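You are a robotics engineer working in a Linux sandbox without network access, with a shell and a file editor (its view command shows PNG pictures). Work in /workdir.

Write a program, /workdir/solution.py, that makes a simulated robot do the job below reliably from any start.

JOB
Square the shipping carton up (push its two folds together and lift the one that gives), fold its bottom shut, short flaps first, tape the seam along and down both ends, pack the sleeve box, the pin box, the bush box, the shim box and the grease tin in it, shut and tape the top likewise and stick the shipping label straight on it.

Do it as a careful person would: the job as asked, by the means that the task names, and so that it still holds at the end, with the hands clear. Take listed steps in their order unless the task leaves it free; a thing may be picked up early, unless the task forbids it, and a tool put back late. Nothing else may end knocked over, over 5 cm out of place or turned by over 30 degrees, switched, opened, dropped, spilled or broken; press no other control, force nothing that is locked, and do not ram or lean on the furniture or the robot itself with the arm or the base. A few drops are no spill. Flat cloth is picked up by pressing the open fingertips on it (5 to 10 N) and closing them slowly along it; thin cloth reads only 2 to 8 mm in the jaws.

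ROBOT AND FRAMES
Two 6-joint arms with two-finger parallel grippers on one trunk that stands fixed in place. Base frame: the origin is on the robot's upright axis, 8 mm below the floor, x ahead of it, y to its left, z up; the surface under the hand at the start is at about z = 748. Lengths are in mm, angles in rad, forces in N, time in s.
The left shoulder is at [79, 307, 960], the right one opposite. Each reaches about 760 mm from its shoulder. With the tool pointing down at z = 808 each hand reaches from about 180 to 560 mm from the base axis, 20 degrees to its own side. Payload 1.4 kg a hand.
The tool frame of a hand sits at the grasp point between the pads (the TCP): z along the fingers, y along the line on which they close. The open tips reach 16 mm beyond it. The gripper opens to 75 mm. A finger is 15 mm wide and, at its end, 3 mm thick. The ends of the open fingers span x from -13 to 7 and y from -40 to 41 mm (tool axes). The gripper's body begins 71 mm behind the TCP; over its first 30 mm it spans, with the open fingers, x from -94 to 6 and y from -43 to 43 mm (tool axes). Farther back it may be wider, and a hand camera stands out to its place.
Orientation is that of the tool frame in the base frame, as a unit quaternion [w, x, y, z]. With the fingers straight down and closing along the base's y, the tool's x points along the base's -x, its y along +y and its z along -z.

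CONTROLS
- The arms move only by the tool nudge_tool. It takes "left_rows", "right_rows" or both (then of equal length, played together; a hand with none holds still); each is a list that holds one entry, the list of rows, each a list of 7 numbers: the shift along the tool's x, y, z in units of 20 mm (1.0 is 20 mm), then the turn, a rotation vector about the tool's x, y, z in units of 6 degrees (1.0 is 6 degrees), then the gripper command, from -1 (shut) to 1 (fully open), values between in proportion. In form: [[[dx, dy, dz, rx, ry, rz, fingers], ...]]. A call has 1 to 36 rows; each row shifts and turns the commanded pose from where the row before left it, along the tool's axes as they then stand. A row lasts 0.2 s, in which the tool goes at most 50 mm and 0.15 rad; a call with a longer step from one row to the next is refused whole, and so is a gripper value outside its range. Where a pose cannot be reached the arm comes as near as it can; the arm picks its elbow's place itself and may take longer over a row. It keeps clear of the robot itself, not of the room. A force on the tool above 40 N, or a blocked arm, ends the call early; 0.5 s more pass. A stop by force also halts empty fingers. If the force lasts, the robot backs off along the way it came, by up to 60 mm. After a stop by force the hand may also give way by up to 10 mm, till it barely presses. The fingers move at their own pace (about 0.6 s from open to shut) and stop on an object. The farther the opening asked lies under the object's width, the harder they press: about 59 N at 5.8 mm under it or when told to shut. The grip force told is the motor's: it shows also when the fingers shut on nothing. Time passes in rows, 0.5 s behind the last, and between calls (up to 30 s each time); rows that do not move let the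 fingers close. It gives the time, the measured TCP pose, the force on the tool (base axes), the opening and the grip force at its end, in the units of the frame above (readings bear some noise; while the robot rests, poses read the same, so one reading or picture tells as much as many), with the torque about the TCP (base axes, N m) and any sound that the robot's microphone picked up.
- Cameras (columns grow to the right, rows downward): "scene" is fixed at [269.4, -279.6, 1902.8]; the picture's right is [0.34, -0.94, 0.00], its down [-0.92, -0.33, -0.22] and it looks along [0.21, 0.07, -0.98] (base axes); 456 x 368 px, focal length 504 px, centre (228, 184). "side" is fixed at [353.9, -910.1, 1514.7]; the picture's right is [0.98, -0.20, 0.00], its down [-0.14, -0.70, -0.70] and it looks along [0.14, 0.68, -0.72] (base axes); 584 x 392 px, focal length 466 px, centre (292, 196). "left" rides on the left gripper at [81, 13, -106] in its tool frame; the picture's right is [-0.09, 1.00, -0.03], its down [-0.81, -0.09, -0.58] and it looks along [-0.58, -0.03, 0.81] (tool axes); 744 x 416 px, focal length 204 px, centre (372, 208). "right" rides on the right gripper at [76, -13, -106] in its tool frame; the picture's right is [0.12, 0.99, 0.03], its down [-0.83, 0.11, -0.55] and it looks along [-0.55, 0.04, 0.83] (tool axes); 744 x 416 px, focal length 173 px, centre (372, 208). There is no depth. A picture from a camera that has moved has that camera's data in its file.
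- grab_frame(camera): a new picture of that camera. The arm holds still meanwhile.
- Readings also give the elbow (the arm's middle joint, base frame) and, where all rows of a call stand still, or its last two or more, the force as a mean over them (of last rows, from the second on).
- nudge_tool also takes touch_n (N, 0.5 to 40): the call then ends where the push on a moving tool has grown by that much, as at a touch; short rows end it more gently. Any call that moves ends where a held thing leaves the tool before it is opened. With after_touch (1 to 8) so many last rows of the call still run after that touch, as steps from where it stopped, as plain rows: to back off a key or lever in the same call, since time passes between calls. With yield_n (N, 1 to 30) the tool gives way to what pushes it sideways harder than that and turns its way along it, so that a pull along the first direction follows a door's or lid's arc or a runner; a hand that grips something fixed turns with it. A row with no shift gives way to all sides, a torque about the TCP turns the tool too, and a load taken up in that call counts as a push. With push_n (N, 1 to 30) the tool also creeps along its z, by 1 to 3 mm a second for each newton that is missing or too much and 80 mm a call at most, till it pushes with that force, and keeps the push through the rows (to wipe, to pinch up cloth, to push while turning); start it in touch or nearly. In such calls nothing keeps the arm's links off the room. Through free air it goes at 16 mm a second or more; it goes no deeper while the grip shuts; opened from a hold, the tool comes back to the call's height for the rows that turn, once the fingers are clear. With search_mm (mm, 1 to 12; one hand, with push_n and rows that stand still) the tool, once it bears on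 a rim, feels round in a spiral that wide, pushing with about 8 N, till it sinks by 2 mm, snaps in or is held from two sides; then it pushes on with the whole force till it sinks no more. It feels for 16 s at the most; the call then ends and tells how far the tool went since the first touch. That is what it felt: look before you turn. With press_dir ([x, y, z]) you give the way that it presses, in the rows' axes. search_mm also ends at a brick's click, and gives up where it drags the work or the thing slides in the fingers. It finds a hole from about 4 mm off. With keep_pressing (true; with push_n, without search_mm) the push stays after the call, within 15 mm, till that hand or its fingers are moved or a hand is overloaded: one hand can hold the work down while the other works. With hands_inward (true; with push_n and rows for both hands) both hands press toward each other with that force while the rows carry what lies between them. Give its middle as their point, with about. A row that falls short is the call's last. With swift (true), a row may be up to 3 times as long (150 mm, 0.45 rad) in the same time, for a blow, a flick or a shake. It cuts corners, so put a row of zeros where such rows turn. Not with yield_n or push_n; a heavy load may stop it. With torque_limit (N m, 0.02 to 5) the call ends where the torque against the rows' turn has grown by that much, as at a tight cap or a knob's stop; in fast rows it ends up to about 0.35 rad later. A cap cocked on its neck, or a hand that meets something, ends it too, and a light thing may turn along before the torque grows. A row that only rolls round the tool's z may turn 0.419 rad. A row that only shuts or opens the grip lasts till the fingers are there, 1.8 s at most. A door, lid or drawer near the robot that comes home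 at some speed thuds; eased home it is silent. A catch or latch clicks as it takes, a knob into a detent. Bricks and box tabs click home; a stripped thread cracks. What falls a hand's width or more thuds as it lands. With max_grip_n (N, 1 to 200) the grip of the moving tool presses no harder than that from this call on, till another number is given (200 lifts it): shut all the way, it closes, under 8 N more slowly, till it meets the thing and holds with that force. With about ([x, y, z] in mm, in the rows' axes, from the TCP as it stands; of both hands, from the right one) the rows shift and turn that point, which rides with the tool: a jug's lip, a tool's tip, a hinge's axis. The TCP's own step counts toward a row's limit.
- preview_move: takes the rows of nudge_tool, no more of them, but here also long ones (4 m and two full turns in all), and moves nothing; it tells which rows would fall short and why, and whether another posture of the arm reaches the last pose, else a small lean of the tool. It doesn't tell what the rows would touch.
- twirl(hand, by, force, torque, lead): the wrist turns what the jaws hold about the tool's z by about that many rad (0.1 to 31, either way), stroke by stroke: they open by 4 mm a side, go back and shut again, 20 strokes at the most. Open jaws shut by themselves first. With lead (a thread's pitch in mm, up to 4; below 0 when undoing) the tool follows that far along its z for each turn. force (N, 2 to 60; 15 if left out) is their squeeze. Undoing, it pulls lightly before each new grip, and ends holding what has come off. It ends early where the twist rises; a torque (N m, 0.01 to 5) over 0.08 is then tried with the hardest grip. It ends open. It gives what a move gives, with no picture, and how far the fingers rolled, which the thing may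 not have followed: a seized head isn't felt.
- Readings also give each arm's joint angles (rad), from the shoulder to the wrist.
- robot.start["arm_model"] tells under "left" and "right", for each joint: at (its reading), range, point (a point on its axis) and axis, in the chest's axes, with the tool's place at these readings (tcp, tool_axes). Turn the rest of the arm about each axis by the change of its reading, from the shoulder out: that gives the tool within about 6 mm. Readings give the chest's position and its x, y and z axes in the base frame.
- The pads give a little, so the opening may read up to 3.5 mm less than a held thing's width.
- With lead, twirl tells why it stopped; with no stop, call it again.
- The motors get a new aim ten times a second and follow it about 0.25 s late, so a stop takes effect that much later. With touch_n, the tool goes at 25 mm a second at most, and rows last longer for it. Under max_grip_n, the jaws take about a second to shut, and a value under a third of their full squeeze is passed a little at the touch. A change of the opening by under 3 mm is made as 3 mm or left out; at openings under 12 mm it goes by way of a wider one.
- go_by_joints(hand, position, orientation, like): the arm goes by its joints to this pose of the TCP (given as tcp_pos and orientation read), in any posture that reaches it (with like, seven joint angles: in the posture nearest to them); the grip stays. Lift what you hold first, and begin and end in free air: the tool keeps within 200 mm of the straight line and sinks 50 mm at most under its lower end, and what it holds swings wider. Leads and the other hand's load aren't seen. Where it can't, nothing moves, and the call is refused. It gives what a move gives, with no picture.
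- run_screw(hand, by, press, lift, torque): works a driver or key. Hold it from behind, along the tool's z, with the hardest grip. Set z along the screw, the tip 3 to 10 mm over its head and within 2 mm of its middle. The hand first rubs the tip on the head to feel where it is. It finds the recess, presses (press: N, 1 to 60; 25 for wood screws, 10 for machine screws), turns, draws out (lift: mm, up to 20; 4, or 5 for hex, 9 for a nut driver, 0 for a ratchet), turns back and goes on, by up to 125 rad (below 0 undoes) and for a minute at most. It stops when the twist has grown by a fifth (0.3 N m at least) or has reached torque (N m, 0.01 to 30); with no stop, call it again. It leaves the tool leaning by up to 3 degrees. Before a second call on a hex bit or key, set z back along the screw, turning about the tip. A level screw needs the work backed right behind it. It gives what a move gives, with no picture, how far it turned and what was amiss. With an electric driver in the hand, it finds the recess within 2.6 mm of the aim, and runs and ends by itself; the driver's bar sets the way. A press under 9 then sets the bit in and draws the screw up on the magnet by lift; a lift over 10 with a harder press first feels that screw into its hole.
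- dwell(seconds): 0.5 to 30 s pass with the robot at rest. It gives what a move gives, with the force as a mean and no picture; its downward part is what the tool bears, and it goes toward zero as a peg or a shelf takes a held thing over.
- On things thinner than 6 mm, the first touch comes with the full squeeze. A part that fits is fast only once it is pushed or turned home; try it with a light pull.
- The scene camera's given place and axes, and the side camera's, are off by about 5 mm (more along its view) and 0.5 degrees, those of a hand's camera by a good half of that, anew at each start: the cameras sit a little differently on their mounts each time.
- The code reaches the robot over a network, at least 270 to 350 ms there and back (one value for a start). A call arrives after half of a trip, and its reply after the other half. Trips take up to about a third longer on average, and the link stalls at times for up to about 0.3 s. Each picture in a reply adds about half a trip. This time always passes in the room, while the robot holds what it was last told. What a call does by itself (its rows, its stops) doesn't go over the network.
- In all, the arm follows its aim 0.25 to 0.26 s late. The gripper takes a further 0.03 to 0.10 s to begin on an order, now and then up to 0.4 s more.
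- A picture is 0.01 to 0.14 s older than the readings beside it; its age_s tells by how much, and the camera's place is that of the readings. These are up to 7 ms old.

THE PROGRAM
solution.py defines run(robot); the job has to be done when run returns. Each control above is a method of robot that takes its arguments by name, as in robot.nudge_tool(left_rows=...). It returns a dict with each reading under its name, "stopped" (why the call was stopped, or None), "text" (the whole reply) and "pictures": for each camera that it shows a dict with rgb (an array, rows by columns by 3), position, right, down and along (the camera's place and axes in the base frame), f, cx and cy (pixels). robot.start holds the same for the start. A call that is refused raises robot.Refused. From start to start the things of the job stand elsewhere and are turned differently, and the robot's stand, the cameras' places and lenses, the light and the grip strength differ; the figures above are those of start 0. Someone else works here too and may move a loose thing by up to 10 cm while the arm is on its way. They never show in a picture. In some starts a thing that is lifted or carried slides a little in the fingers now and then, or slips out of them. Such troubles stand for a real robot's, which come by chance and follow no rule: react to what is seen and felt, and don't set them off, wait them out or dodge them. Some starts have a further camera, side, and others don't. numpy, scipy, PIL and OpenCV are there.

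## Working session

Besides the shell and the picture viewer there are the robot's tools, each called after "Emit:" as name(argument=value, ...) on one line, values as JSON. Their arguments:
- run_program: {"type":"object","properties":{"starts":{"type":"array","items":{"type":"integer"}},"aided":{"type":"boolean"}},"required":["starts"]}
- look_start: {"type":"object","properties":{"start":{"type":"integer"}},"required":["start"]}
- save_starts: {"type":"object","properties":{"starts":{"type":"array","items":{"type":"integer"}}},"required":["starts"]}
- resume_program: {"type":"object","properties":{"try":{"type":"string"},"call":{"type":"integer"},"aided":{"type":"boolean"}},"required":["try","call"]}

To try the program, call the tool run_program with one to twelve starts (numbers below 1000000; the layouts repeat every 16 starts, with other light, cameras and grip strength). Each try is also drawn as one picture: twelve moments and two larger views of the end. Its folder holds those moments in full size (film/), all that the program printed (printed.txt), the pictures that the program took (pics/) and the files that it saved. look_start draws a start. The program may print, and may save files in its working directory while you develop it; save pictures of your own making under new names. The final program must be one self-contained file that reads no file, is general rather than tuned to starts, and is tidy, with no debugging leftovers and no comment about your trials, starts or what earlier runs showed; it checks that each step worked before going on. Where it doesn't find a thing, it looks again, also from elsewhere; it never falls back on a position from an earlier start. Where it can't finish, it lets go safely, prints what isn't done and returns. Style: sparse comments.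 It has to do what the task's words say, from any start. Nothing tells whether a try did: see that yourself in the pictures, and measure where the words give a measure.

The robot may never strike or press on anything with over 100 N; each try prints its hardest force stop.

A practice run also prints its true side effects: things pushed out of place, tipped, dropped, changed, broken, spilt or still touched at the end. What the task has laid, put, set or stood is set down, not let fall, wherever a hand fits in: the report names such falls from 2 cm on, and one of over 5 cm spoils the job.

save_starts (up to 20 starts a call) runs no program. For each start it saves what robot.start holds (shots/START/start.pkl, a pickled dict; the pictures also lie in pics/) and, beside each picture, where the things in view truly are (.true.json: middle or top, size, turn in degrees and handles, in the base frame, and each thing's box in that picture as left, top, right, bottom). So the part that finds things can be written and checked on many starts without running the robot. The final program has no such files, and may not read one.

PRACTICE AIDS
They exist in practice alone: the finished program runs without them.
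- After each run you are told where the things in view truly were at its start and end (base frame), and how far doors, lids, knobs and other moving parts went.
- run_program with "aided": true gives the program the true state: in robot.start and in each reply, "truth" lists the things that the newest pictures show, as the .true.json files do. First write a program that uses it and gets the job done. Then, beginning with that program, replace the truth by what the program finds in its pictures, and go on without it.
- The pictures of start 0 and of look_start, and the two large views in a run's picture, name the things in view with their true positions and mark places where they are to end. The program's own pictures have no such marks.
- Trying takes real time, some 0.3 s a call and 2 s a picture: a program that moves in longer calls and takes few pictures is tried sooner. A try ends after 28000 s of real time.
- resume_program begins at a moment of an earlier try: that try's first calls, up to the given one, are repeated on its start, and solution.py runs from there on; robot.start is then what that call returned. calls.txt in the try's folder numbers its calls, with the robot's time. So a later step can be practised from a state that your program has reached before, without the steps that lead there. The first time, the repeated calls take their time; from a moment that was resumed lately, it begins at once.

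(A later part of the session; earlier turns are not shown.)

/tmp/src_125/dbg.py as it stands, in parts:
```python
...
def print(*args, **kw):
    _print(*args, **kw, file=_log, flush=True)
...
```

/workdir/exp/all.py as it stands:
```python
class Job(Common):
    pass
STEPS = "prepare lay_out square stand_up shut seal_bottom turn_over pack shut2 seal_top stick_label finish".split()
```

View /workdir/v/m.png

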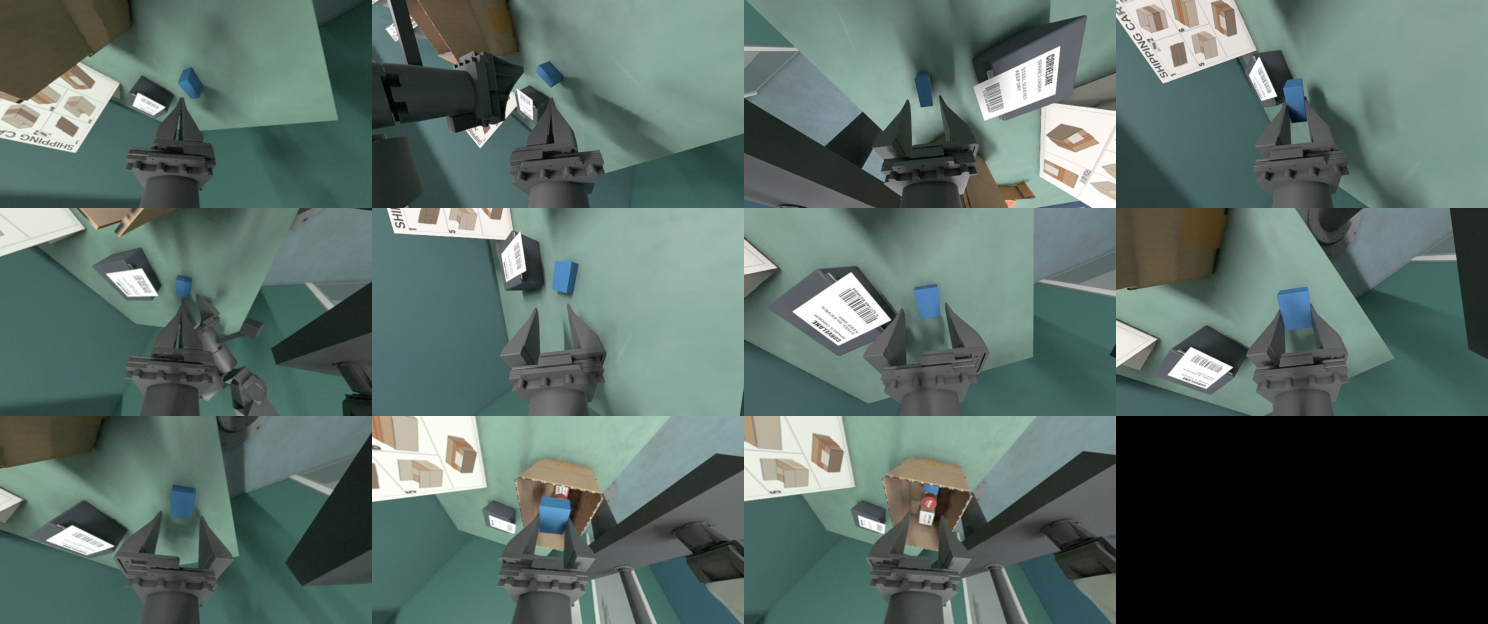

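```bash
cd /workdir && ls runs/125_start254 runs/125_start254/film; ls runs/125_start254/pics | grep png | tail -14; tail -3 runs/125_start254/calls.txt | cut -c1-200; python3 -c "
import cv2,glob
for f in sorted(glob.glob('runs/125_start254/film/*'))[-4:]+['runs/125_start254/film.png']: print(f,cv2.imread(f).shape)"; cat tools/pics.py
```

```text
runs/125_start254:
calls.txt
film
film.png
pics
printed.txt
solution.py

runs/125_start254/film:
00_0s.png
01_60s.png
02_99s.png
03_194s.png
04_307s.png
05_428s.png
06_659s.png
07_861s.png
08_1062s.png
09_1307s.png
10_1528s.png
11_1852s.png
758_right.png
760_right.png
790_right.png
799_right.png
806_right.png
809_right.png
818_right.png
820_right.png
822_right.png
824_left.png
828_left.png
839_left.png
866_right.png
869_left.png
810 1846.4 s nudge_tool
811 1847.5 s nudge_tool
812 1852.2 s nudge_tool
runs/125_start254/film/08_1062s.png (400, 640, 3)
runs/125_start254/film/09_1307s.png (400, 640, 3)
runs/125_start254/film/10_1528s.png (400, 640, 3)
runs/125_start254/film/11_1852s.png (400, 640, 3)
runs/125_start254/film.png (1000, 1280, 3)
import sys,glob,cv2,numpy as np
r,s=sys.argv[1].split(':');sc=float(sys.argv[2]);ims=[]
for n in sys.argv[3:]:
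    f=glob.glob(f'/workdir/runs/{r}_start{s}/pics/{n}_*.png')[0];i=cv2.resize(cv2.imread(f),None,fx=sc,fy=sc,interpolation=cv2.INTER_AREA);i=(255*(i/255)**.75).astype(np.uint8)
    cv2.putText(i,n,(3,14),0,.5,(0,255,255));ims.append(i)
c=int(1250/ims[0].shape[1])
while len(ims)%c: ims.append(0*ims[0])
cv2.imwrite('/workdir/v/m.png',np.vstack([np.hstack(ims[k:k+c]) for k in range(0,len(ims),c)]))
```

View /workdir/runs/125_start255/film.png

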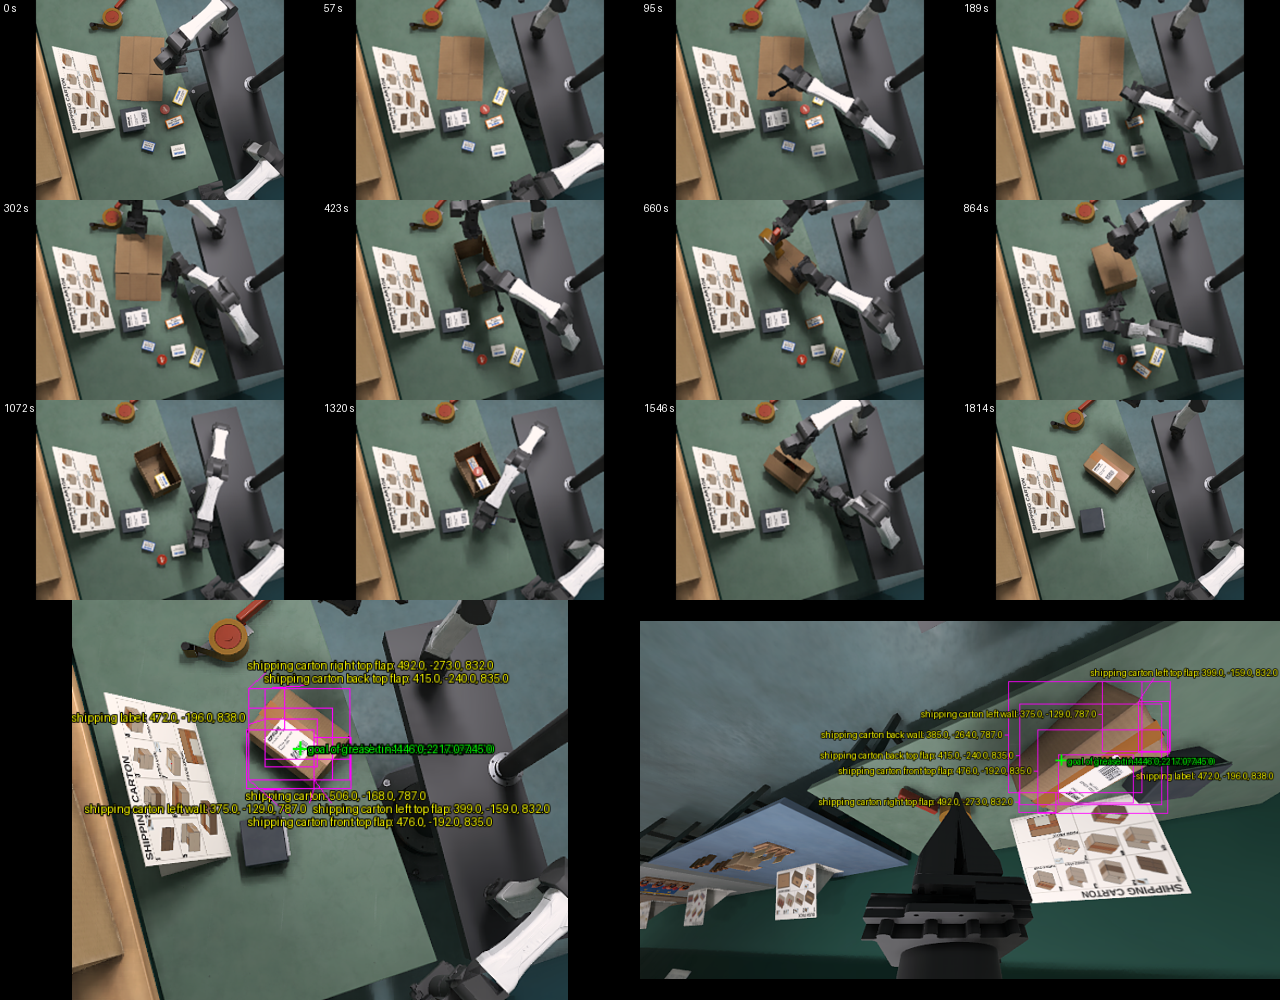

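```bash
cd /workdir && ./build.py exp/all.py
```

```text
(no output)
```

Emit:
run_program(starts=[260,261,262,263,264,265,266,267,268,269,270,271], aided=true)

```text
start 260: the program ran to its end; ended at 1841 s after 858 calls; force stops 0; side effects: none; picture: runs/126_start260/film.png
truly, at the start (base frame, mm): shipping carton middle [514.0, -278.0, 736.0], turned -103.0 degrees; sleeve box middle [499.0, -81.0, 749.0], turned -20.0 degrees; shipping carton inside top [474.0, -268.0, 812.0], turned -103.0 degrees; pin box middle [578.0, 187.0, 749.0], turned 3.0 degrees; bush box middle [423.0, 118.0, 751.0], turned -154.0 degrees; shim box middle [528.0, 56.0, 748.0], turned 34.0 degrees; grease tin middle [566.0, -31.0, 749.0], turned 101.0 degrees; shipping label middle [689.0, 29.0, 809.0], turned -90.0 degrees; shipping carton left bottom flap middle [442.0, -225.0, 742.0], turned to 0.0 degrees (shut 90.0, open 0.0); shipping carton front bottom flap middle [430.0, -258.0, 736.0], turned to 0.0 degrees (shut 90.0, open 0.0); shipping carton back bottom flap middle [396.0, -404.0, 745.0], turned to 0.0 degrees (shut 90.0, open 0.0); shipping carton left wall middle [523.0, -244.0, 742.0], turned to 2.0 degrees (shut 90.0, open 0.0); shipping carton back wall middle [480.0, -424.0, 745.0], turned to 178.0 degrees (shut 90.0, open 0.0); shipping carton right wall middle [472.0, -458.0, 738.0], turned to 2.0 degrees (shut 90.0, open 0.0); shipping carton left top flap middle [603.0, -263.0, 742.0], turned to 0.0 degrees (shut 90.0, open 0.0); shipping carton front top flap middle [598.0, -298.0, 736.0], turned to 0.0 degrees (shut 90.0, open 0.0)
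truly, at the end (base frame, mm): shipping carton middle [540.0, -161.0, 784.0], turned -49.0 degrees; sleeve box middle [444.0, -170.0, 756.0], turned -48.0 degrees; shipping carton inside top [482.0, -211.0, 742.0], turned -49.0 degrees; pin box middle [516.0, -253.0, 756.0], turned -47.0 degrees; bush box middle [437.0, -160.0, 788.0], turned 131.0 degrees; shim box middle [518.0, -262.0, 785.0], turned 131.0 degrees; grease tin middle [481.0, -212.0, 786.0], turned -6.0 degrees; shipping label middle [510.0, -186.0, 834.0], turned -139.0 degrees; shipping carton back wall middle [422.0, -259.0, 784.0], turned to 89.0 degrees (shut 90.0, open 0.0); shipping carton back top flap middle [451.0, -234.0, 832.0], turned to 90.1 degrees (shut 90.0, open 0.0); shipping carton right top flap middle [529.0, -266.0, 828.0], turned to 90.0 degrees (shut 90.0, open 0.0); shipping carton left top flap middle [432.0, -155.0, 828.0], turned to 90.0 degrees (shut 90.0, open 0.0); shipping carton back bottom flap middle [451.0, -234.0, 736.0], turned to 90.0 degrees (shut 90.0, open 0.0); shipping carton right wall middle [553.0, -295.0, 784.0], turned to 91.0 degrees (shut 90.0, open 0.0); shipping carton front top flap middle [511.0, -186.0, 832.0], turned to 90.3 degrees (shut 90.0, open 0.0); shipping carton left wall middle [408.0, -125.0, 784.0], turned to 91.0 degrees (shut 90.0, open 0.0)
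truly, parts that move: shipping carton left bottom flap turns from 90 (shut) to 0 (open) degrees: 0 at the start, 0 to 146.5 on the way, 89.7 at the end; shipping carton front bottom flap turns from 90 (shut) to 0 (open) degrees: 0 at the start, 0 to 90.3 on the way, 90 at the end; shipping carton back bottom flap turns from 90 (shut) to 0 (open) degrees: 0 at the start, -1.5 to 90.3 on the way, 90 at the end; shipping carton left wall turns from 90 (shut) to 0 (open) degrees: 2 at the start, 2 to 93 on the way, 91 at the end; shipping carton back wall turns from 90 (shut) to 0 (open) degrees: 178 at the start, 45 to 178 on the way, 89 at the end; shipping carton right wall turns from 90 (shut) to 0 (open) degrees: 2 at the start, 2 to 135 on the way, 91 at the end; shipping carton left top flap turns from 90 (shut) to 0 (open) degrees: 0 at the start, -1 to 106.5 on the way, 90 at the end; shipping carton front top flap turns from 90 (shut) to 0 (open) degrees: 0 at the start, -0.5 to 90.3 on the way, 90.3 at the end

start 261: the program ran to its end; ended at 1927 s after 830 calls; force stops 0; side effects: none; picture: runs/126_start261/film.png
truly, at the start (base frame, mm): shipping carton middle [347.0, -76.0, 751.0], turned -85.0 degrees; sleeve box middle [289.0, 115.0, 764.0], turned -4.0 degrees; shipping carton inside top [305.0, -80.0, 828.0], turned -85.0 degrees; pin box middle [309.0, 198.0, 764.0], turned 24.0 degrees; bush box middle [371.0, 390.0, 766.0], turned 45.0 degrees; shim box middle [406.0, 299.0, 762.0], turned -170.0 degrees; grease tin middle [262.0, 263.0, 764.0], turned -141.0 degrees; shipping label middle [432.0, 133.0, 824.0], turned -79.0 degrees; shipping carton left bottom flap middle [262.0, -48.0, 757.0], turned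 to 0.0 degrees (shut 90.0, open 0.0); shipping carton front bottom flap middle [261.0, -84.0, 751.0], turned to 0.0 degrees (shut 90.0, open 0.0); shipping carton left wall middle [344.0, -41.0, 757.0], turned to 2.0 degrees (shut 90.0, open 0.0); label feeder middle [457.0, 138.0, 787.0], turned -79.0 degrees; shipping carton left top flap middle [426.0, -34.0, 757.0], turned to 0.0 degrees (shut 90.0, open 0.0); shipping carton front top flap middle [433.0, -69.0, 751.0], turned to 0.0 degrees (shut 90.0, open 0.0); shipping carton back bottom flap middle [274.0, -233.0, 760.0], turned to 0.0 degrees (shut 90.0, open 0.0); shipping carton back wall middle [360.0, -226.0, 760.0], turned to 178.0 degrees (shut 90.0, open 0.0)
truly, at the end (base frame, mm): shipping carton middle [505.0, -165.0, 799.0], turned -51.0 degrees; sleeve box middle [416.0, -178.0, 771.0], turned 131.0 degrees; shipping carton inside top [446.0, -213.0, 757.0], turned -51.0 degrees; pin box middle [480.0, -259.0, 771.0], turned -49.0 degrees; bush box middle [405.0, -162.0, 802.0], turned 131.0 degrees; shim box middle [486.0, -267.0, 798.0], turned -49.0 degrees; shipping label middle [471.0, -189.0, 850.0], turned -141.0 degrees; shipping carton back top flap middle [414.0, -236.0, 847.0], turned to 90.1 degrees (shut 90.0, open 0.0); shipping carton back wall middle [385.0, -260.0, 799.0], turned to 89.4 degrees (shut 90.0, open 0.0); shipping carton right top flap middle [492.0, -269.0, 843.0], turned to 90.0 degrees (shut 90.0, open 0.0); shipping carton left top flap middle [398.0, -156.0, 843.0], turned to 90.0 degrees (shut 90.0, open 0.0); shipping carton right wall middle [515.0, -299.0, 799.0], turned to 90.6 degrees (shut 90.0, open 0.0); shipping carton back bottom flap middle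 [414.0, -236.0, 751.0], turned to 90.0 degrees (shut 90.0, open 0.0); shipping carton front top flap middle [476.0, -189.0, 847.0], turned to 90.3 degrees (shut 90.0, open 0.0); shipping carton right bottom flap middle [492.0, -269.0, 755.0], turned to 89.7 degrees (shut 90.0, open 0.0); red tape gun middle [535.0, -469.0, 778.0], turned -30.0 degrees
truly, parts that move: shipping carton left bottom flap turns from 90 (shut) to 0 (open) degrees: 0 at the start, -0.6 to 152.8 on the way, 89.7 at the end; shipping carton front bottom flap turns from 90 (shut) to 0 (open) degrees: 0 at the start, -0.2 to 90.3 on the way, 90 at the end; shipping carton left wall turns from 90 (shut) to 0 (open) degrees: 2 at the start, 2 to 92.4 on the way, 90.6 at the end; shipping carton left top flap turns from 90 (shut) to 0 (open) degrees: 0 at the start, -1 to 105.3 on the way, 90 at the end; shipping carton front top flap turns from 90 (shut) to 0 (open) degrees: 0 at the start, 0 to 90.3 on the way, 90.3 at the end; shipping carton back bottom flap turns from 90 (shut) to 0 (open) degrees: 0 at the start, -1.1 to 90.4 on the way, 90 at the end; shipping carton back wall turns from 90 (shut) to 0 (open) degrees: 178 at the start, 45 to 178 on the way, 89.4 at the end; shipping carton right bottom flap turns from 90 (shut) to 0 (open) degrees: -0 at the start, -1.8 to 151.4 on the way, 89.7 at the end

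start 262: the program ran to its end; ended at 1668 s after 754 calls; force stops 0; side effects: none; picture: runs/126_start262/film.png
truly, at the start (base frame, mm): shipping carton middle [510.0, -92.0, 750.0], turned -80.0 degrees; sleeve box middle [406.0, 142.0, 762.0], turned -83.0 degrees; shipping carton inside top [469.0, -99.0, 826.0], turned -80.0 degrees; pin box middle [507.0, 183.0, 762.0], turned 64.0 degrees; bush box middle [390.0, 277.0, 764.0], turned 160.0 degrees; shim box middle [563.0, 117.0, 761.0], turned 174.0 degrees; grease tin middle [547.0, 291.0, 763.0], turned 33.0 degrees; shipping label middle [667.0, 138.0, 823.0], turned -92.0 degrees; shipping carton left bottom flap middle [423.0, -72.0, 756.0], turned to 0.0 degrees (shut 90.0, open 0.0); shipping carton front bottom flap middle [426.0, -107.0, 750.0], turned to 0.0 degrees (shut 90.0, open 0.0); shipping carton back bottom flap middle [453.0, -255.0, 759.0], turned to 0.0 degrees (shut 90.0, open 0.0); shipping carton left wall middle [504.0, -57.0, 756.0], turned to 2.0 degrees (shut 90.0, open 0.0); shipping carton right bottom flap middle [463.0, -289.0, 752.0], turned to -0.0 degrees (shut 90.0, open 0.0); shipping carton back wall middle [538.0, -239.0, 759.0], turned to 178.0 degrees (shut 90.0, open 0.0); label feeder middle [693.0, 137.0, 785.0], turned -92.0 degrees; shipping carton left top flap middle [585.0, -42.0, 756.0], turned to 0.0 degrees (shut 90.0, open 0.0)
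truly, at the end (base frame, mm): shipping carton middle [524.0, -165.0, 798.0], turned -51.0 degrees; sleeve box middle [433.0, -177.0, 769.0], turned -50.0 degrees; shipping carton inside top [464.0, -213.0, 756.0], turned -51.0 degrees; pin box middle [495.0, -254.0, 769.0], turned -49.0 degrees; shim box middle [506.0, -268.0, 797.0], turned -50.0 degrees; grease tin middle [463.0, -217.0, 799.0], turned -173.0 degrees; shipping label middle [489.0, -189.0, 848.0], turned -142.0 degrees; shipping carton back top flap middle [435.0, -238.0, 846.0], turned to 90.1 degrees (shut 90.0, open 0.0); shipping carton back wall middle [405.0, -262.0, 798.0], turned to 90.4 degrees (shut 90.0, open 0.0); shipping carton right top flap middle [510.0, -271.0, 842.0], turned to 90.0 degrees (shut 90.0, open 0.0); shipping carton left top flap middle [418.0, -156.0, 842.0], turned to 90.0 degrees (shut 90.0, open 0.0); shipping carton right wall middle [534.0, -301.0, 798.0], turned to 89.6 degrees (shut 90.0, open 0.0); shipping carton back bottom flap middle [435.0, -238.0, 750.0], turned to 90.0 degrees (shut 90.0, open 0.0); shipping carton front top flap middle [494.0, -189.0, 846.0], turned to 90.3 degrees (shut 90.0, open 0.0); red tape gun middle [540.0, -494.0, 777.0], turned -19.0 degrees; shipping carton right bottom flap middle [510.0, -271.0, 753.0], turned to 89.7 degrees (shut 90.0, open 0.0)
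truly, parts that move: shipping carton left bottom flap turns from 90 (shut) to 0 (open) degrees: 0 at the start, 0 to 151.9 on the way, 89.7 at the end; shipping carton front bottom flap turns from 90 (shut) to 0 (open) degrees: 0 at the start, -1.2 to 90.4 on the way, 90 at the end; shipping carton back bottom flap turns from 90 (shut) to 0 (open) degrees: 0 at the start, -2.1 to 90.4 on the way, 90 at the end; shipping carton left wall turns from 90 (shut) to 0 (open) degrees: 2 at the start, 2 to 92.1 on the way, 89.6 at the end; shipping carton right bottom flap turns from 90 (shut) to 0 (open) degrees: -0 at the start, -0 to 152 on the way, 89.7 at the end; shipping carton back wall turns from 90 (shut) to 0 (open) degrees: 178 at the start, 45 to 178 on the way, 90.4 at the end; shipping carton left top flap turns from 90 (shut) to 0 (open) degrees: 0 at the start, -0.8 to 109.1 on the way, 90 at the end; shipping carton right wall turns from 90 (shut) to 0 (open) degrees: 2 at the start, 2 to 135 on the way, 89.6 at the end

start 263: the program ran to its end; ended at 1724 s after 759 calls; force stops 0; side effects: none; picture: runs/126_start263/film.png
truly, at the start (base frame, mm): shipping carton middle [420.0, -171.0, 732.0], turned -89.0 degrees; sleeve box middle [406.0, 61.0, 744.0], turned -161.0 degrees; shipping carton inside top [378.0, -172.0, 809.0], turned -89.0 degrees; pin box middle [397.0, 159.0, 744.0], turned -80.0 degrees; bush box middle [484.0, 234.0, 746.0], turned 162.0 degrees; shim box middle [304.0, 177.0, 743.0], turned -47.0 degrees; grease tin middle [305.0, 94.0, 746.0], turned 114.0 degrees; shipping label middle [575.0, 121.0, 806.0], turned -85.0 degrees; shipping carton left bottom flap middle [337.0, -137.0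, 739.0], turned to 0.0 degrees (shut 90.0, open 0.0); shipping carton front bottom flap middle [333.0, -172.0, 732.0], turned to 0.0 degrees (shut 90.0, open 0.0); shipping carton left wall middle [419.0, -136.0, 739.0], turned to 2.0 degrees (shut 90.0, open 0.0); label feeder middle [601.0, 123.0, 768.0], turned -85.0 degrees; shipping carton back bottom flap middle [335.0, -322.0, 741.0], turned to 0.0 degrees (shut 90.0, open 0.0); shipping carton left top flap middle [502.0, -135.0, 739.0], turned to 0.0 degrees (shut 90.0, open 0.0); shipping carton front top flap middle [506.0, -170.0, 732.0], turned to 0.0 degrees (shut 90.0, open 0.0); shipping carton back wall middle [422.0, -321.0, 741.0], turned to 178.0 degrees (shut 90.0, open 0.0)
truly, at the end (base frame, mm): shipping carton middle [498.0, -159.0, 780.0], turned -51.0 degrees; sleeve box middle [407.0, -173.0, 751.0], turned -50.0 degrees; shipping carton inside top [439.0, -208.0, 738.0], turned -51.0 degrees; pin box middle [471.0, -244.0, 751.0], turned -49.0 degrees; bush box middle [394.0, -157.0, 780.0], turned 129.0 degrees; shim box middle [480.0, -265.0, 777.0], turned -51.0 degrees; grease tin middle [437.0, -212.0, 780.0], turned -114.0 degrees; shipping label middle [468.0, -187.0, 831.0], turned -141.0 degrees; shipping carton back top flap middle [410.0, -234.0, 828.0], turned to 90.1 degrees (shut 90.0, open 0.0); shipping carton back wall middle [381.0, -258.0, 780.0], turned to 90.9 degrees (shut 90.0, open 0.0); shipping carton right top flap middle [486.0, -266.0, 825.0], turned to 90.0 degrees (shut 90.0, open 0.0); red tape gun middle [427.0, -534.0, 759.0], turned -37.0 degrees; shipping carton left top flap middle [393.0, -151.0, 825.0], turned to 89.9 degrees (shut 90.0, open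 0.0); shipping carton right wall middle [511.0, -295.0, 780.0], turned to 89.1 degrees (shut 90.0, open 0.0); shipping carton back bottom flap middle [410.0, -234.0, 732.0], turned to 90.0 degrees (shut 90.0, open 0.0); shipping carton front top flap middle [469.0, -183.0, 828.0], turned to 90.3 degrees (shut 90.0, open 0.0)
truly, parts that move: shipping carton left bottom flap turns from 90 (shut) to 0 (open) degrees: 0 at the start, 0 to 149.6 on the way, 89.7 at the end; shipping carton front bottom flap turns from 90 (shut) to 0 (open) degrees: 0 at the start, 0 to 90.3 on the way, 90 at the end; shipping carton left wall turns from 90 (shut) to 0 (open) degrees: 2 at the start, 2 to 92.4 on the way, 89.1 at the end; shipping carton back bottom flap turns from 90 (shut) to 0 (open) degrees: 0 at the start, -0.8 to 90.3 on the way, 90 at the end; shipping carton left top flap turns from 90 (shut) to 0 (open) degrees: 0 at the start, -0.8 to 101.9 on the way, 89.9 at the end; shipping carton front top flap turns from 90 (shut) to 0 (open) degrees: 0 at the start, -0.3 to 90.3 on the way, 90.3 at the end; shipping carton back wall turns from 90 (shut) to 0 (open) degrees: 178 at the start, 45 to 178 on the way, 90.9 at the end; shipping carton right bottom flap turns from 90 (shut) to 0 (open) degrees: -0 at the start, -0 to 149.8 on the way, 89.7 at the end

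start 264: the program ran to its end; ended at 1971 s after 894 calls; force stops 0; side effects: none; picture: runs/126_start264/film.png
truly, at the start (base frame, mm): sleeve box middle [582.0, 61.0, 757.0], turned 64.0 degrees; shipping carton inside top [488.0, -92.0, 822.0], turned -105.0 degrees; pin box middle [452.0, 152.0, 757.0], turned 93.0 degrees; bush box middle [462.0, 59.0, 759.0], turned -179.0 degrees; shim box middle [529.0, 276.0, 756.0], turned 32.0 degrees; grease tin middle [654.0, 263.0, 759.0], turned 18.0 degrees; shipping label middle [732.0, 102.0, 819.0], turned -60.0 degrees; shipping carton front bottom flap middle [445.0, -81.0, 745.0], turned to 0.0 degrees (shut 90.0, open 0.0); shipping carton left bottom flap middle [458.0, -48.0, 752.0], turned to 0.0 degrees (shut 90.0, open 0.0); shipping carton back bottom flap middle [406.0, -226.0, 754.0], turned to 0.0 degrees (shut 90.0, open 0.0); shipping carton right bottom flap middle [401.0, -261.0, 748.0], turned to -0.0 degrees (shut 90.0, open 0.0); shipping carton left wall middle [538.0, -69.0, 752.0], turned to 2.0 degrees (shut 90.0, open 0.0); shipping carton back wall middle [490.0, -248.0, 754.0], turned to 178.0 degrees (shut 90.0, open 0.0); shipping carton right wall middle [480.0, -282.0, 748.0], turned to 2.0 degrees (shut 90.0, open 0.0); shipping carton left top flap middle [617.0, -91.0, 752.0], turned to 0.0 degrees (shut 90.0, open 0.0); shipping carton front top flap middle [612.0, -126.0, 745.0], turned to 0.0 degrees (shut 90.0, open 0.0)
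truly, at the end (base frame, mm): shipping carton middle [522.0, -163.0, 793.0], turned -50.0 degrees; sleeve box middle [431.0, -176.0, 764.0], turned 130.0 degrees; shipping carton inside top [463.0, -212.0, 751.0], turned -50.0 degrees; pin box middle [494.0, -251.0, 764.0], turned -50.0 degrees; bush box middle [417.0, -160.0, 794.0], turned -51.0 degrees; shim box middle [505.0, -265.0, 791.0], turned -50.0 degrees; grease tin middle [459.0, -214.0, 794.0], turned -9.0 degrees; shipping label middle [489.0, -194.0, 843.0], turned -140.0 degrees; shipping carton back wall middle [403.0, -260.0, 793.0], turned to 89.3 degrees (shut 90.0, open 0.0); shipping carton back top flap middle [432.0, -235.0, 841.0], turned to 90.1 degrees (shut 90.0, open 0.0); shipping carton right top flap middle [510.0, -267.0, 838.0], turned to 90.0 degrees (shut 90.0, open 0.0); shipping carton left top flap middle [415.0, -155.0, 838.0], turned to 90.0 degrees (shut 90.0, open 0.0); shipping carton back bottom flap middle [432.0, -235.0, 745.0], turned to 90.0 degrees (shut 90.0, open 0.0); shipping carton right wall middle [534.0, -297.0, 793.0], turned to 90.7 degrees (shut 90.0, open 0.0); shipping carton front top flap middle [493.0, -187.0, 841.0], turned to 90.3 degrees (shut 90.0, open 0.0); shipping carton right bottom flap middle [510.0, -267.0, 749.0], turned to 89.7 degrees (shut 90.0, open 0.0)
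truly, parts that move: shipping carton front bottom flap turns from 90 (shut) to 0 (open) degrees: 0 at the start, 0 to 90.3 on the way, 90 at the end; shipping carton left bottom flap turns from 90 (shut) to 0 (open) degrees: 0 at the start, 0 to 151.7 on the way, 89.7 at the end; shipping carton back bottom flap turns from 90 (shut) to 0 (open) degrees: 0 at the start, -1.2 to 90.4 on the way, 90 at the end; shipping carton right bottom flap turns from 90 (shut) to 0 (open) degrees: -0 at the start, -0 to 151.2 on the way, 89.7 at the end; shipping carton left wall turns from 90 (shut) to 0 (open) degrees: 2 at the start, 2 to 92.4 on the way, 90.7 at the end; shipping carton back wall turns from 90 (shut) to 0 (open) degrees: 178 at the start, 45 to 178 on the way, 89.3 at the end; shipping carton right wall turns from 90 (shut) to 0 (open) degrees: 2 at the start, 2 to 135 on the way, 90.7 at the end; shipping carton left top flap turns from 90 (shut) to 0 (open) degrees: 0 at the start, -0.3 to 107.2 on the way, 90 at the end

start 265: the program ran to its end; ended at 1831 s after 823 calls; force stops 0; side effects: none; picture: runs/126_start265/film.png
truly, at the start (base frame, mm): shipping carton middle [510.0, -198.0, 742.0], turned -76.0 degrees; sleeve box middle [391.0, 7.0, 754.0], turned 149.0 degrees; shipping carton inside top [470.0, -209.0, 819.0], turned -76.0 degrees; pin box middle [339.0, 101.0, 754.0], turned -10.0 degrees; bush box middle [364.0, 198.0, 756.0], turned 12.0 degrees; shim box middle [470.0, 105.0, 753.0], turned -93.0 degrees; grease tin middle [489.0, -14.0, 756.0], turned -78.0 degrees; shipping label middle [579.0, 40.0, 816.0], turned -74.0 degrees; shipping carton left bottom flap middle [422.0, -184.0, 749.0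], turned to 0.0 degrees (shut 90.0, open 0.0); shipping carton front bottom flap middle [427.0, -219.0, 742.0], turned to 0.0 degrees (shut 90.0, open 0.0); shipping carton left wall middle [502.0, -164.0, 749.0], turned to 2.0 degrees (shut 90.0, open 0.0); label feeder middle [604.0, 47.0, 778.0], turned -74.0 degrees; shipping carton back bottom flap middle [463.0, -365.0, 751.0], turned to 0.0 degrees (shut 90.0, open 0.0); shipping carton left top flap middle [582.0, -144.0, 749.0], turned to 0.0 degrees (shut 90.0, open 0.0); shipping carton front top flap middle [594.0, -177.0, 742.0], turned to 0.0 degrees (shut 90.0, open 0.0); shipping carton back wall middle [547.0, -344.0, 751.0], turned to 178.0 degrees (shut 90.0, open 0.0)
truly, at the end (base frame, mm): shipping carton middle [517.0, -159.0, 790.0], turned -50.0 degrees; sleeve box middle [428.0, -178.0, 761.0], turned -49.0 degrees; shipping carton inside top [459.0, -209.0, 748.0], turned -50.0 degrees; pin box middle [490.0, -247.0, 761.0], turned -48.0 degrees; shim box middle [498.0, -263.0, 788.0], turned 132.0 degrees; grease tin middle [456.0, -210.0, 790.0], turned 163.0 degrees; shipping label middle [481.0, -188.0, 840.0], turned -138.0 degrees; shipping carton back top flap middle [428.0, -232.0, 838.0], turned to 90.1 degrees (shut 90.0, open 0.0); shipping carton back wall middle [399.0, -257.0, 790.0], turned to 89.4 degrees (shut 90.0, open 0.0); shipping carton right top flap middle [506.0, -264.0, 835.0], turned to 90.0 degrees (shut 90.0, open 0.0); shipping carton left top flap middle [410.0, -152.0, 835.0], turned to 89.9 degrees (shut 90.0, open 0.0); shipping carton right wall middle [530.0, -294.0, 790.0], turned to 90.6 degrees (shut 90.0, open 0.0); shipping carton back bottom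 flap middle [428.0, -232.0, 742.0], turned to 90.0 degrees (shut 90.0, open 0.0); shipping carton front top flap middle [488.0, -184.0, 838.0], turned to 90.3 degrees (shut 90.0, open 0.0); red tape gun middle [559.0, -532.0, 769.0], turned 39.0 degrees; shipping carton left wall middle [386.0, -123.0, 790.0], turned to 90.6 degrees (shut 90.0, open 0.0)
truly, parts that move: shipping carton left bottom flap turns from 90 (shut) to 0 (open) degrees: 0 at the start, 0 to 150.9 on the way, 89.7 at the end; shipping carton front bottom flap turns from 90 (shut) to 0 (open) degrees: 0 at the start, 0 to 90.4 on the way, 90 at the end; shipping carton left wall turns from 90 (shut) to 0 (open) degrees: 2 at the start, 2 to 135 on the way, 90.6 at the end; shipping carton back bottom flap turns from 90 (shut) to 0 (open) degrees: 0 at the start, -2.1 to 90.4 on the way, 90 at the end; shipping carton left top flap turns from 90 (shut) to 0 (open) degrees: 0 at the start, 0 to 105 on the way, 89.9 at the end; shipping carton front top flap turns from 90 (shut) to 0 (open) degrees: 0 at the start, -0.3 to 90.3 on the way, 90.3 at the end; shipping carton back wall turns from 90 (shut) to 0 (open) degrees: 178 at the start, 45 to 178 on the way, 89.4 at the end; shipping carton right bottom flap turns from 90 (shut) to 0 (open) degrees: -0 at the start, -2.8 to 150.4 on the way, 89.7 at the end

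start 266: the program ran to its end; ended at 1831 s after 812 calls; force stops 0; side effects: none; picture: runs/126_start266/film.png
truly, at the start (base frame, mm): shipping carton middle [459.0, -211.0, 747.0], turned -78.0 degrees; sleeve box middle [384.0, 128.0, 759.0], turned -108.0 degrees; shipping carton inside top [418.0, -220.0, 823.0], turned -78.0 degrees; pin box middle [414.0, 221.0, 759.0], turned -4.0 degrees; bush box middle [375.0, -12.0, 761.0], turned 80.0 degrees; shim box middle [562.0, 192.0, 758.0], turned -158.0 degrees; grease tin middle [514.0, -18.0, 761.0], turned -13.0 degrees; shipping label middle [599.0, 51.0, 820.0], turned -91.0 degrees; shipping carton left bottom flap middle [371.0, -194.0, 753.0], turned to 0.0 degrees (shut 90.0, open 0.0); shipping carton front bottom flap middle [375.0, -229.0, 747.0], turned to 0.0 degrees (shut 90.0, open 0.0); shipping carton left wall middle [452.0, -176.0, 753.0], turned to 2.0 degrees (shut 90.0, open 0.0); shipping carton left top flap middle [533.0, -159.0, 753.0], turned to 0.0 degrees (shut 90.0, open 0.0); shipping carton front top flap middle [544.0, -192.0, 747.0], turned to 0.0 degrees (shut 90.0, open 0.0); shipping carton back bottom flap middle [407.0, -375.0, 756.0], turned to 0.0 degrees (shut 90.0, open 0.0); shipping carton back wall middle [491.0, -357.0, 756.0], turned to 178.0 degrees (shut 90.0, open 0.0); shipping carton right bottom flap middle [418.0, -409.0, 749.0], turned to -0.0 degrees (shut 90.0, open 0.0)
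truly, at the end (base frame, mm): shipping carton middle [505.0, -157.0, 795.0], turned -50.0 degrees; sleeve box middle [414.0, -173.0, 766.0], turned -52.0 degrees; shipping carton inside top [447.0, -207.0, 753.0], turned -50.0 degrees; pin box middle [480.0, -245.0, 766.0], turned -51.0 degrees; bush box middle [402.0, -159.0, 797.0], turned -52.0 degrees; shim box middle [489.0, -261.0, 794.0], turned 128.0 degrees; grease tin middle [447.0, -211.0, 796.0], turned 36.0 degrees; shipping label middle [476.0, -188.0, 845.0], turned -140.0 degrees; shipping carton back top flap middle [418.0, -233.0, 843.0], turned to 90.1 degrees (shut 90.0, open 0.0); shipping carton back wall middle [389.0, -258.0, 795.0], turned to 90.9 degrees (shut 90.0, open 0.0); shipping carton right top flap middle [494.0, -264.0, 839.0], turned to 90.0 degrees (shut 90.0, open 0.0); red tape gun middle [459.0, -580.0, 774.0], turned 49.0 degrees; shipping carton left top flap middle [400.0, -151.0, 839.0], turned to 90.0 degrees (shut 90.0, open 0.0); shipping carton right wall middle [519.0, -293.0, 795.0], turned to 89.1 degrees (shut 90.0, open 0.0); shipping carton back bottom flap middle [418.0, -233.0, 747.0], turned to 90.0 degrees (shut 90.0, open 0.0); shipping carton front top flap middle [476.0, -182.0, 843.0], turned to 90.3 degrees (shut 90.0, open 0.0)
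truly, parts that move: shipping carton left bottom flap turns from 90 (shut) to 0 (open) degrees: 0 at the start, -0.4 to 154.3 on the way, 89.7 at the end; shipping carton front bottom flap turns from 90 (shut) to 0 (open) degrees: 0 at the start, -1 to 90.4 on the way, 90 at the end; shipping carton left wall turns from 90 (shut) to 0 (open) degrees: 2 at the start, 2 to 92.3 on the way, 89.1 at the end; shipping carton left top flap turns from 90 (shut) to 0 (open) degrees: 0 at the start, -1.2 to 104.3 on the way, 90 at the end; shipping carton front top flap turns from 90 (shut) to 0 (open) degrees: 0 at the start, -0.1 to 90.3 on the way, 90.3 at the end; shipping carton back bottom flap turns from 90 (shut) to 0 (open) degrees: 0 at the start, -1.1 to 90.4 on the way, 90 at the end; shipping carton back wall turns from 90 (shut) to 0 (open) degrees: 178 at the start, 45 to 178 on the way, 90.9 at the end; shipping carton right bottom flap turns from 90 (shut) to 0 (open) degrees: -0 at the start, -0 to 151.8 on the way, 89.7 at the end

start 267: the program ran to its end; ended at 1939 s after 894 calls; force stops 0; side effects: none; picture: runs/126_start267/film.png
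truly, at the start (base frame, mm): shipping carton middle [452.0, -324.0, 736.0], turned -99.0 degrees; sleeve box middle [344.0, -115.0, 748.0], turned -22.0 degrees; shipping carton inside top [411.0, -317.0, 813.0], turned -99.0 degrees; pin box middle [356.0, -5.0, 748.0], turned -13.0 degrees; bush box middle [387.0, 83.0, 750.0], turned 176.0 degrees; shim box middle [513.0, 121.0, 747.0], turned 78.0 degrees; grease tin middle [465.0, -124.0, 750.0], turned -170.0 degrees; shipping label middle [613.0, -49.0, 809.0], turned -95.0 degrees; shipping carton left bottom flap middle [377.0, -276.0, 743.0], turned to 0.0 degrees (shut 90.0, open 0.0); shipping carton front bottom flap middle [367.0, -310.0, 736.0], turned to 0.0 degrees (shut 90.0, open 0.0); shipping carton left wall middle [458.0, -289.0, 743.0], turned to 2.0 degrees (shut 90.0, open 0.0); shipping carton back bottom flap middle [343.0, -457.0, 745.0], turned to 0.0 degrees (shut 90.0, open 0.0); shipping carton left top flap middle [539.0, -303.0, 743.0], turned to 0.0 degrees (shut 90.0, open 0.0); shipping carton front top flap middle [538.0, -338.0, 736.0], turned to 0.0 degrees (shut 90.0, open 0.0); shipping carton back wall middle [428.0, -472.0, 745.0], turned to 178.0 degrees (shut 90.0, open 0.0); shipping carton right bottom flap middle [341.0, -493.0, 739.0], turned to -0.0 degrees (shut 90.0, open 0.0)
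truly, at the end (base frame, mm): shipping carton middle [527.0, -202.0, 784.0], turned -50.0 degrees; sleeve box middle [434.0, -215.0, 755.0], turned 131.0 degrees; shipping carton inside top [467.0, -251.0, 742.0], turned -50.0 degrees; pin box middle [499.0, -289.0, 755.0], turned 130.0 degrees; bush box middle [427.0, -201.0, 785.0], turned 130.0 degrees; grease tin middle [463.0, -251.0, 784.0], turned -85.0 degrees; shipping label middle [497.0, -228.0, 834.0], turned -140.0 degrees; shipping carton back top flap middle [439.0, -277.0, 832.0], turned to 90.2 degrees (shut 90.0, open 0.0); shipping carton back wall middle [409.0, -301.0, 784.0], turned to 90.8 degrees (shut 90.0, open 0.0); shipping carton right top flap middle [515.0, -309.0, 828.0], turned to 90.0 degrees (shut 90.0, open 0.0); shipping carton left top flap middle [421.0, -195.0, 828.0], turned to 90.0 degrees (shut 90.0, open 0.0); shipping carton front top flap middle [497.0, -226.0, 832.0], turned to 90.3 degrees (shut 90.0, open 0.0); shipping carton back bottom flap middle [439.0, -277.0, 736.0], turned to 90.0 degrees (shut 90.0, open 0.0); shipping carton right wall middle [539.0, -338.0, 784.0], turned to 89.2 degrees (shut 90.0, open 0.0); shipping carton left wall middle [397.0, -165.0, 784.0], turned to 89.2 degrees (shut 90.0, open 0.0); shipping carton right bottom flap middle [515.0, -309.0, 740.0], turned to 89.7 degrees (shut 90.0, open 0.0)
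truly, parts that move: shipping carton left bottom flap turns from 90 (shut) to 0 (open) degrees: 0 at the start, 0 to 153.6 on the way, 89.7 at the end; shipping carton front bottom flap turns from 90 (shut) to 0 (open) degrees: 0 at the start, -1.5 to 90.4 on the way, 90 at the end; shipping carton left wall turns from 90 (shut) to 0 (open) degrees: 2 at the start, 2 to 92.4 on the way, 89.2 at the end; shipping carton back bottom flap turns from 90 (shut) to 0 (open) degrees: 0 at the start, -3.9 to 90.4 on the way, 90 at the end; shipping carton left top flap turns from 90 (shut) to 0 (open) degrees: 0 at the start, 0 to 110.4 on the way, 90 at the end; shipping carton front top flap turns from 90 (shut) to 0 (open) degrees: 0 at the start, 0 to 90.3 on the way, 90.3 at the end; shipping carton back wall turns from 90 (shut) to 0 (open) degrees: 178 at the start, 45 to 178 on the way, 90.8 at the end; shipping carton right bottom flap turns from 90 (shut) to 0 (open) degrees: -0 at the start, -3.7 to 148.5 on the way, 89.7 at the end

start 268: the program ran to its end; ended at 2086 s after 964 calls; force stops 0; side effects: none; picture: runs/126_start268/film.png
truly, at the start (base frame, mm): shipping carton middle [515.0, -272.0, 741.0], turned -108.0 degrees; sleeve box middle [403.0, -51.0, 754.0], turned -31.0 degrees; shipping carton inside top [475.0, -259.0, 818.0], turned -108.0 degrees; pin box middle [361.0, 77.0, 754.0], turned 43.0 degrees; bush box middle [452.0, 43.0, 757.0], turned -81.0 degrees; shim box middle [524.0, 59.0, 753.0], turned 9.0 degrees; grease tin middle [633.0, -161.0, 754.0], turned 27.0 degrees; shipping label middle [605.0, -46.0, 815.0], turned -94.0 degrees; shipping carton front bottom flap middle [433.0, -245.0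, 741.0], turned to 0.0 degrees (shut 90.0, open 0.0); shipping carton left bottom flap middle [447.0, -213.0, 748.0], turned to 0.0 degrees (shut 90.0, open 0.0); shipping carton back bottom flap middle [386.0, -388.0, 750.0], turned to 0.0 degrees (shut 90.0, open 0.0); shipping carton right bottom flap middle [379.0, -422.0, 744.0], turned to -0.0 degrees (shut 90.0, open 0.0); shipping carton left wall middle [526.0, -239.0, 748.0], turned to 2.0 degrees (shut 90.0, open 0.0); shipping carton back wall middle [468.0, -414.0, 750.0], turned to 178.0 degrees (shut 90.0, open 0.0); shipping carton left top flap middle [604.0, -264.0, 748.0], turned to 0.0 degrees (shut 90.0, open 0.0); shipping carton front top flap middle [597.0, -299.0, 741.0], turned to 0.0 degrees (shut 90.0, open 0.0)
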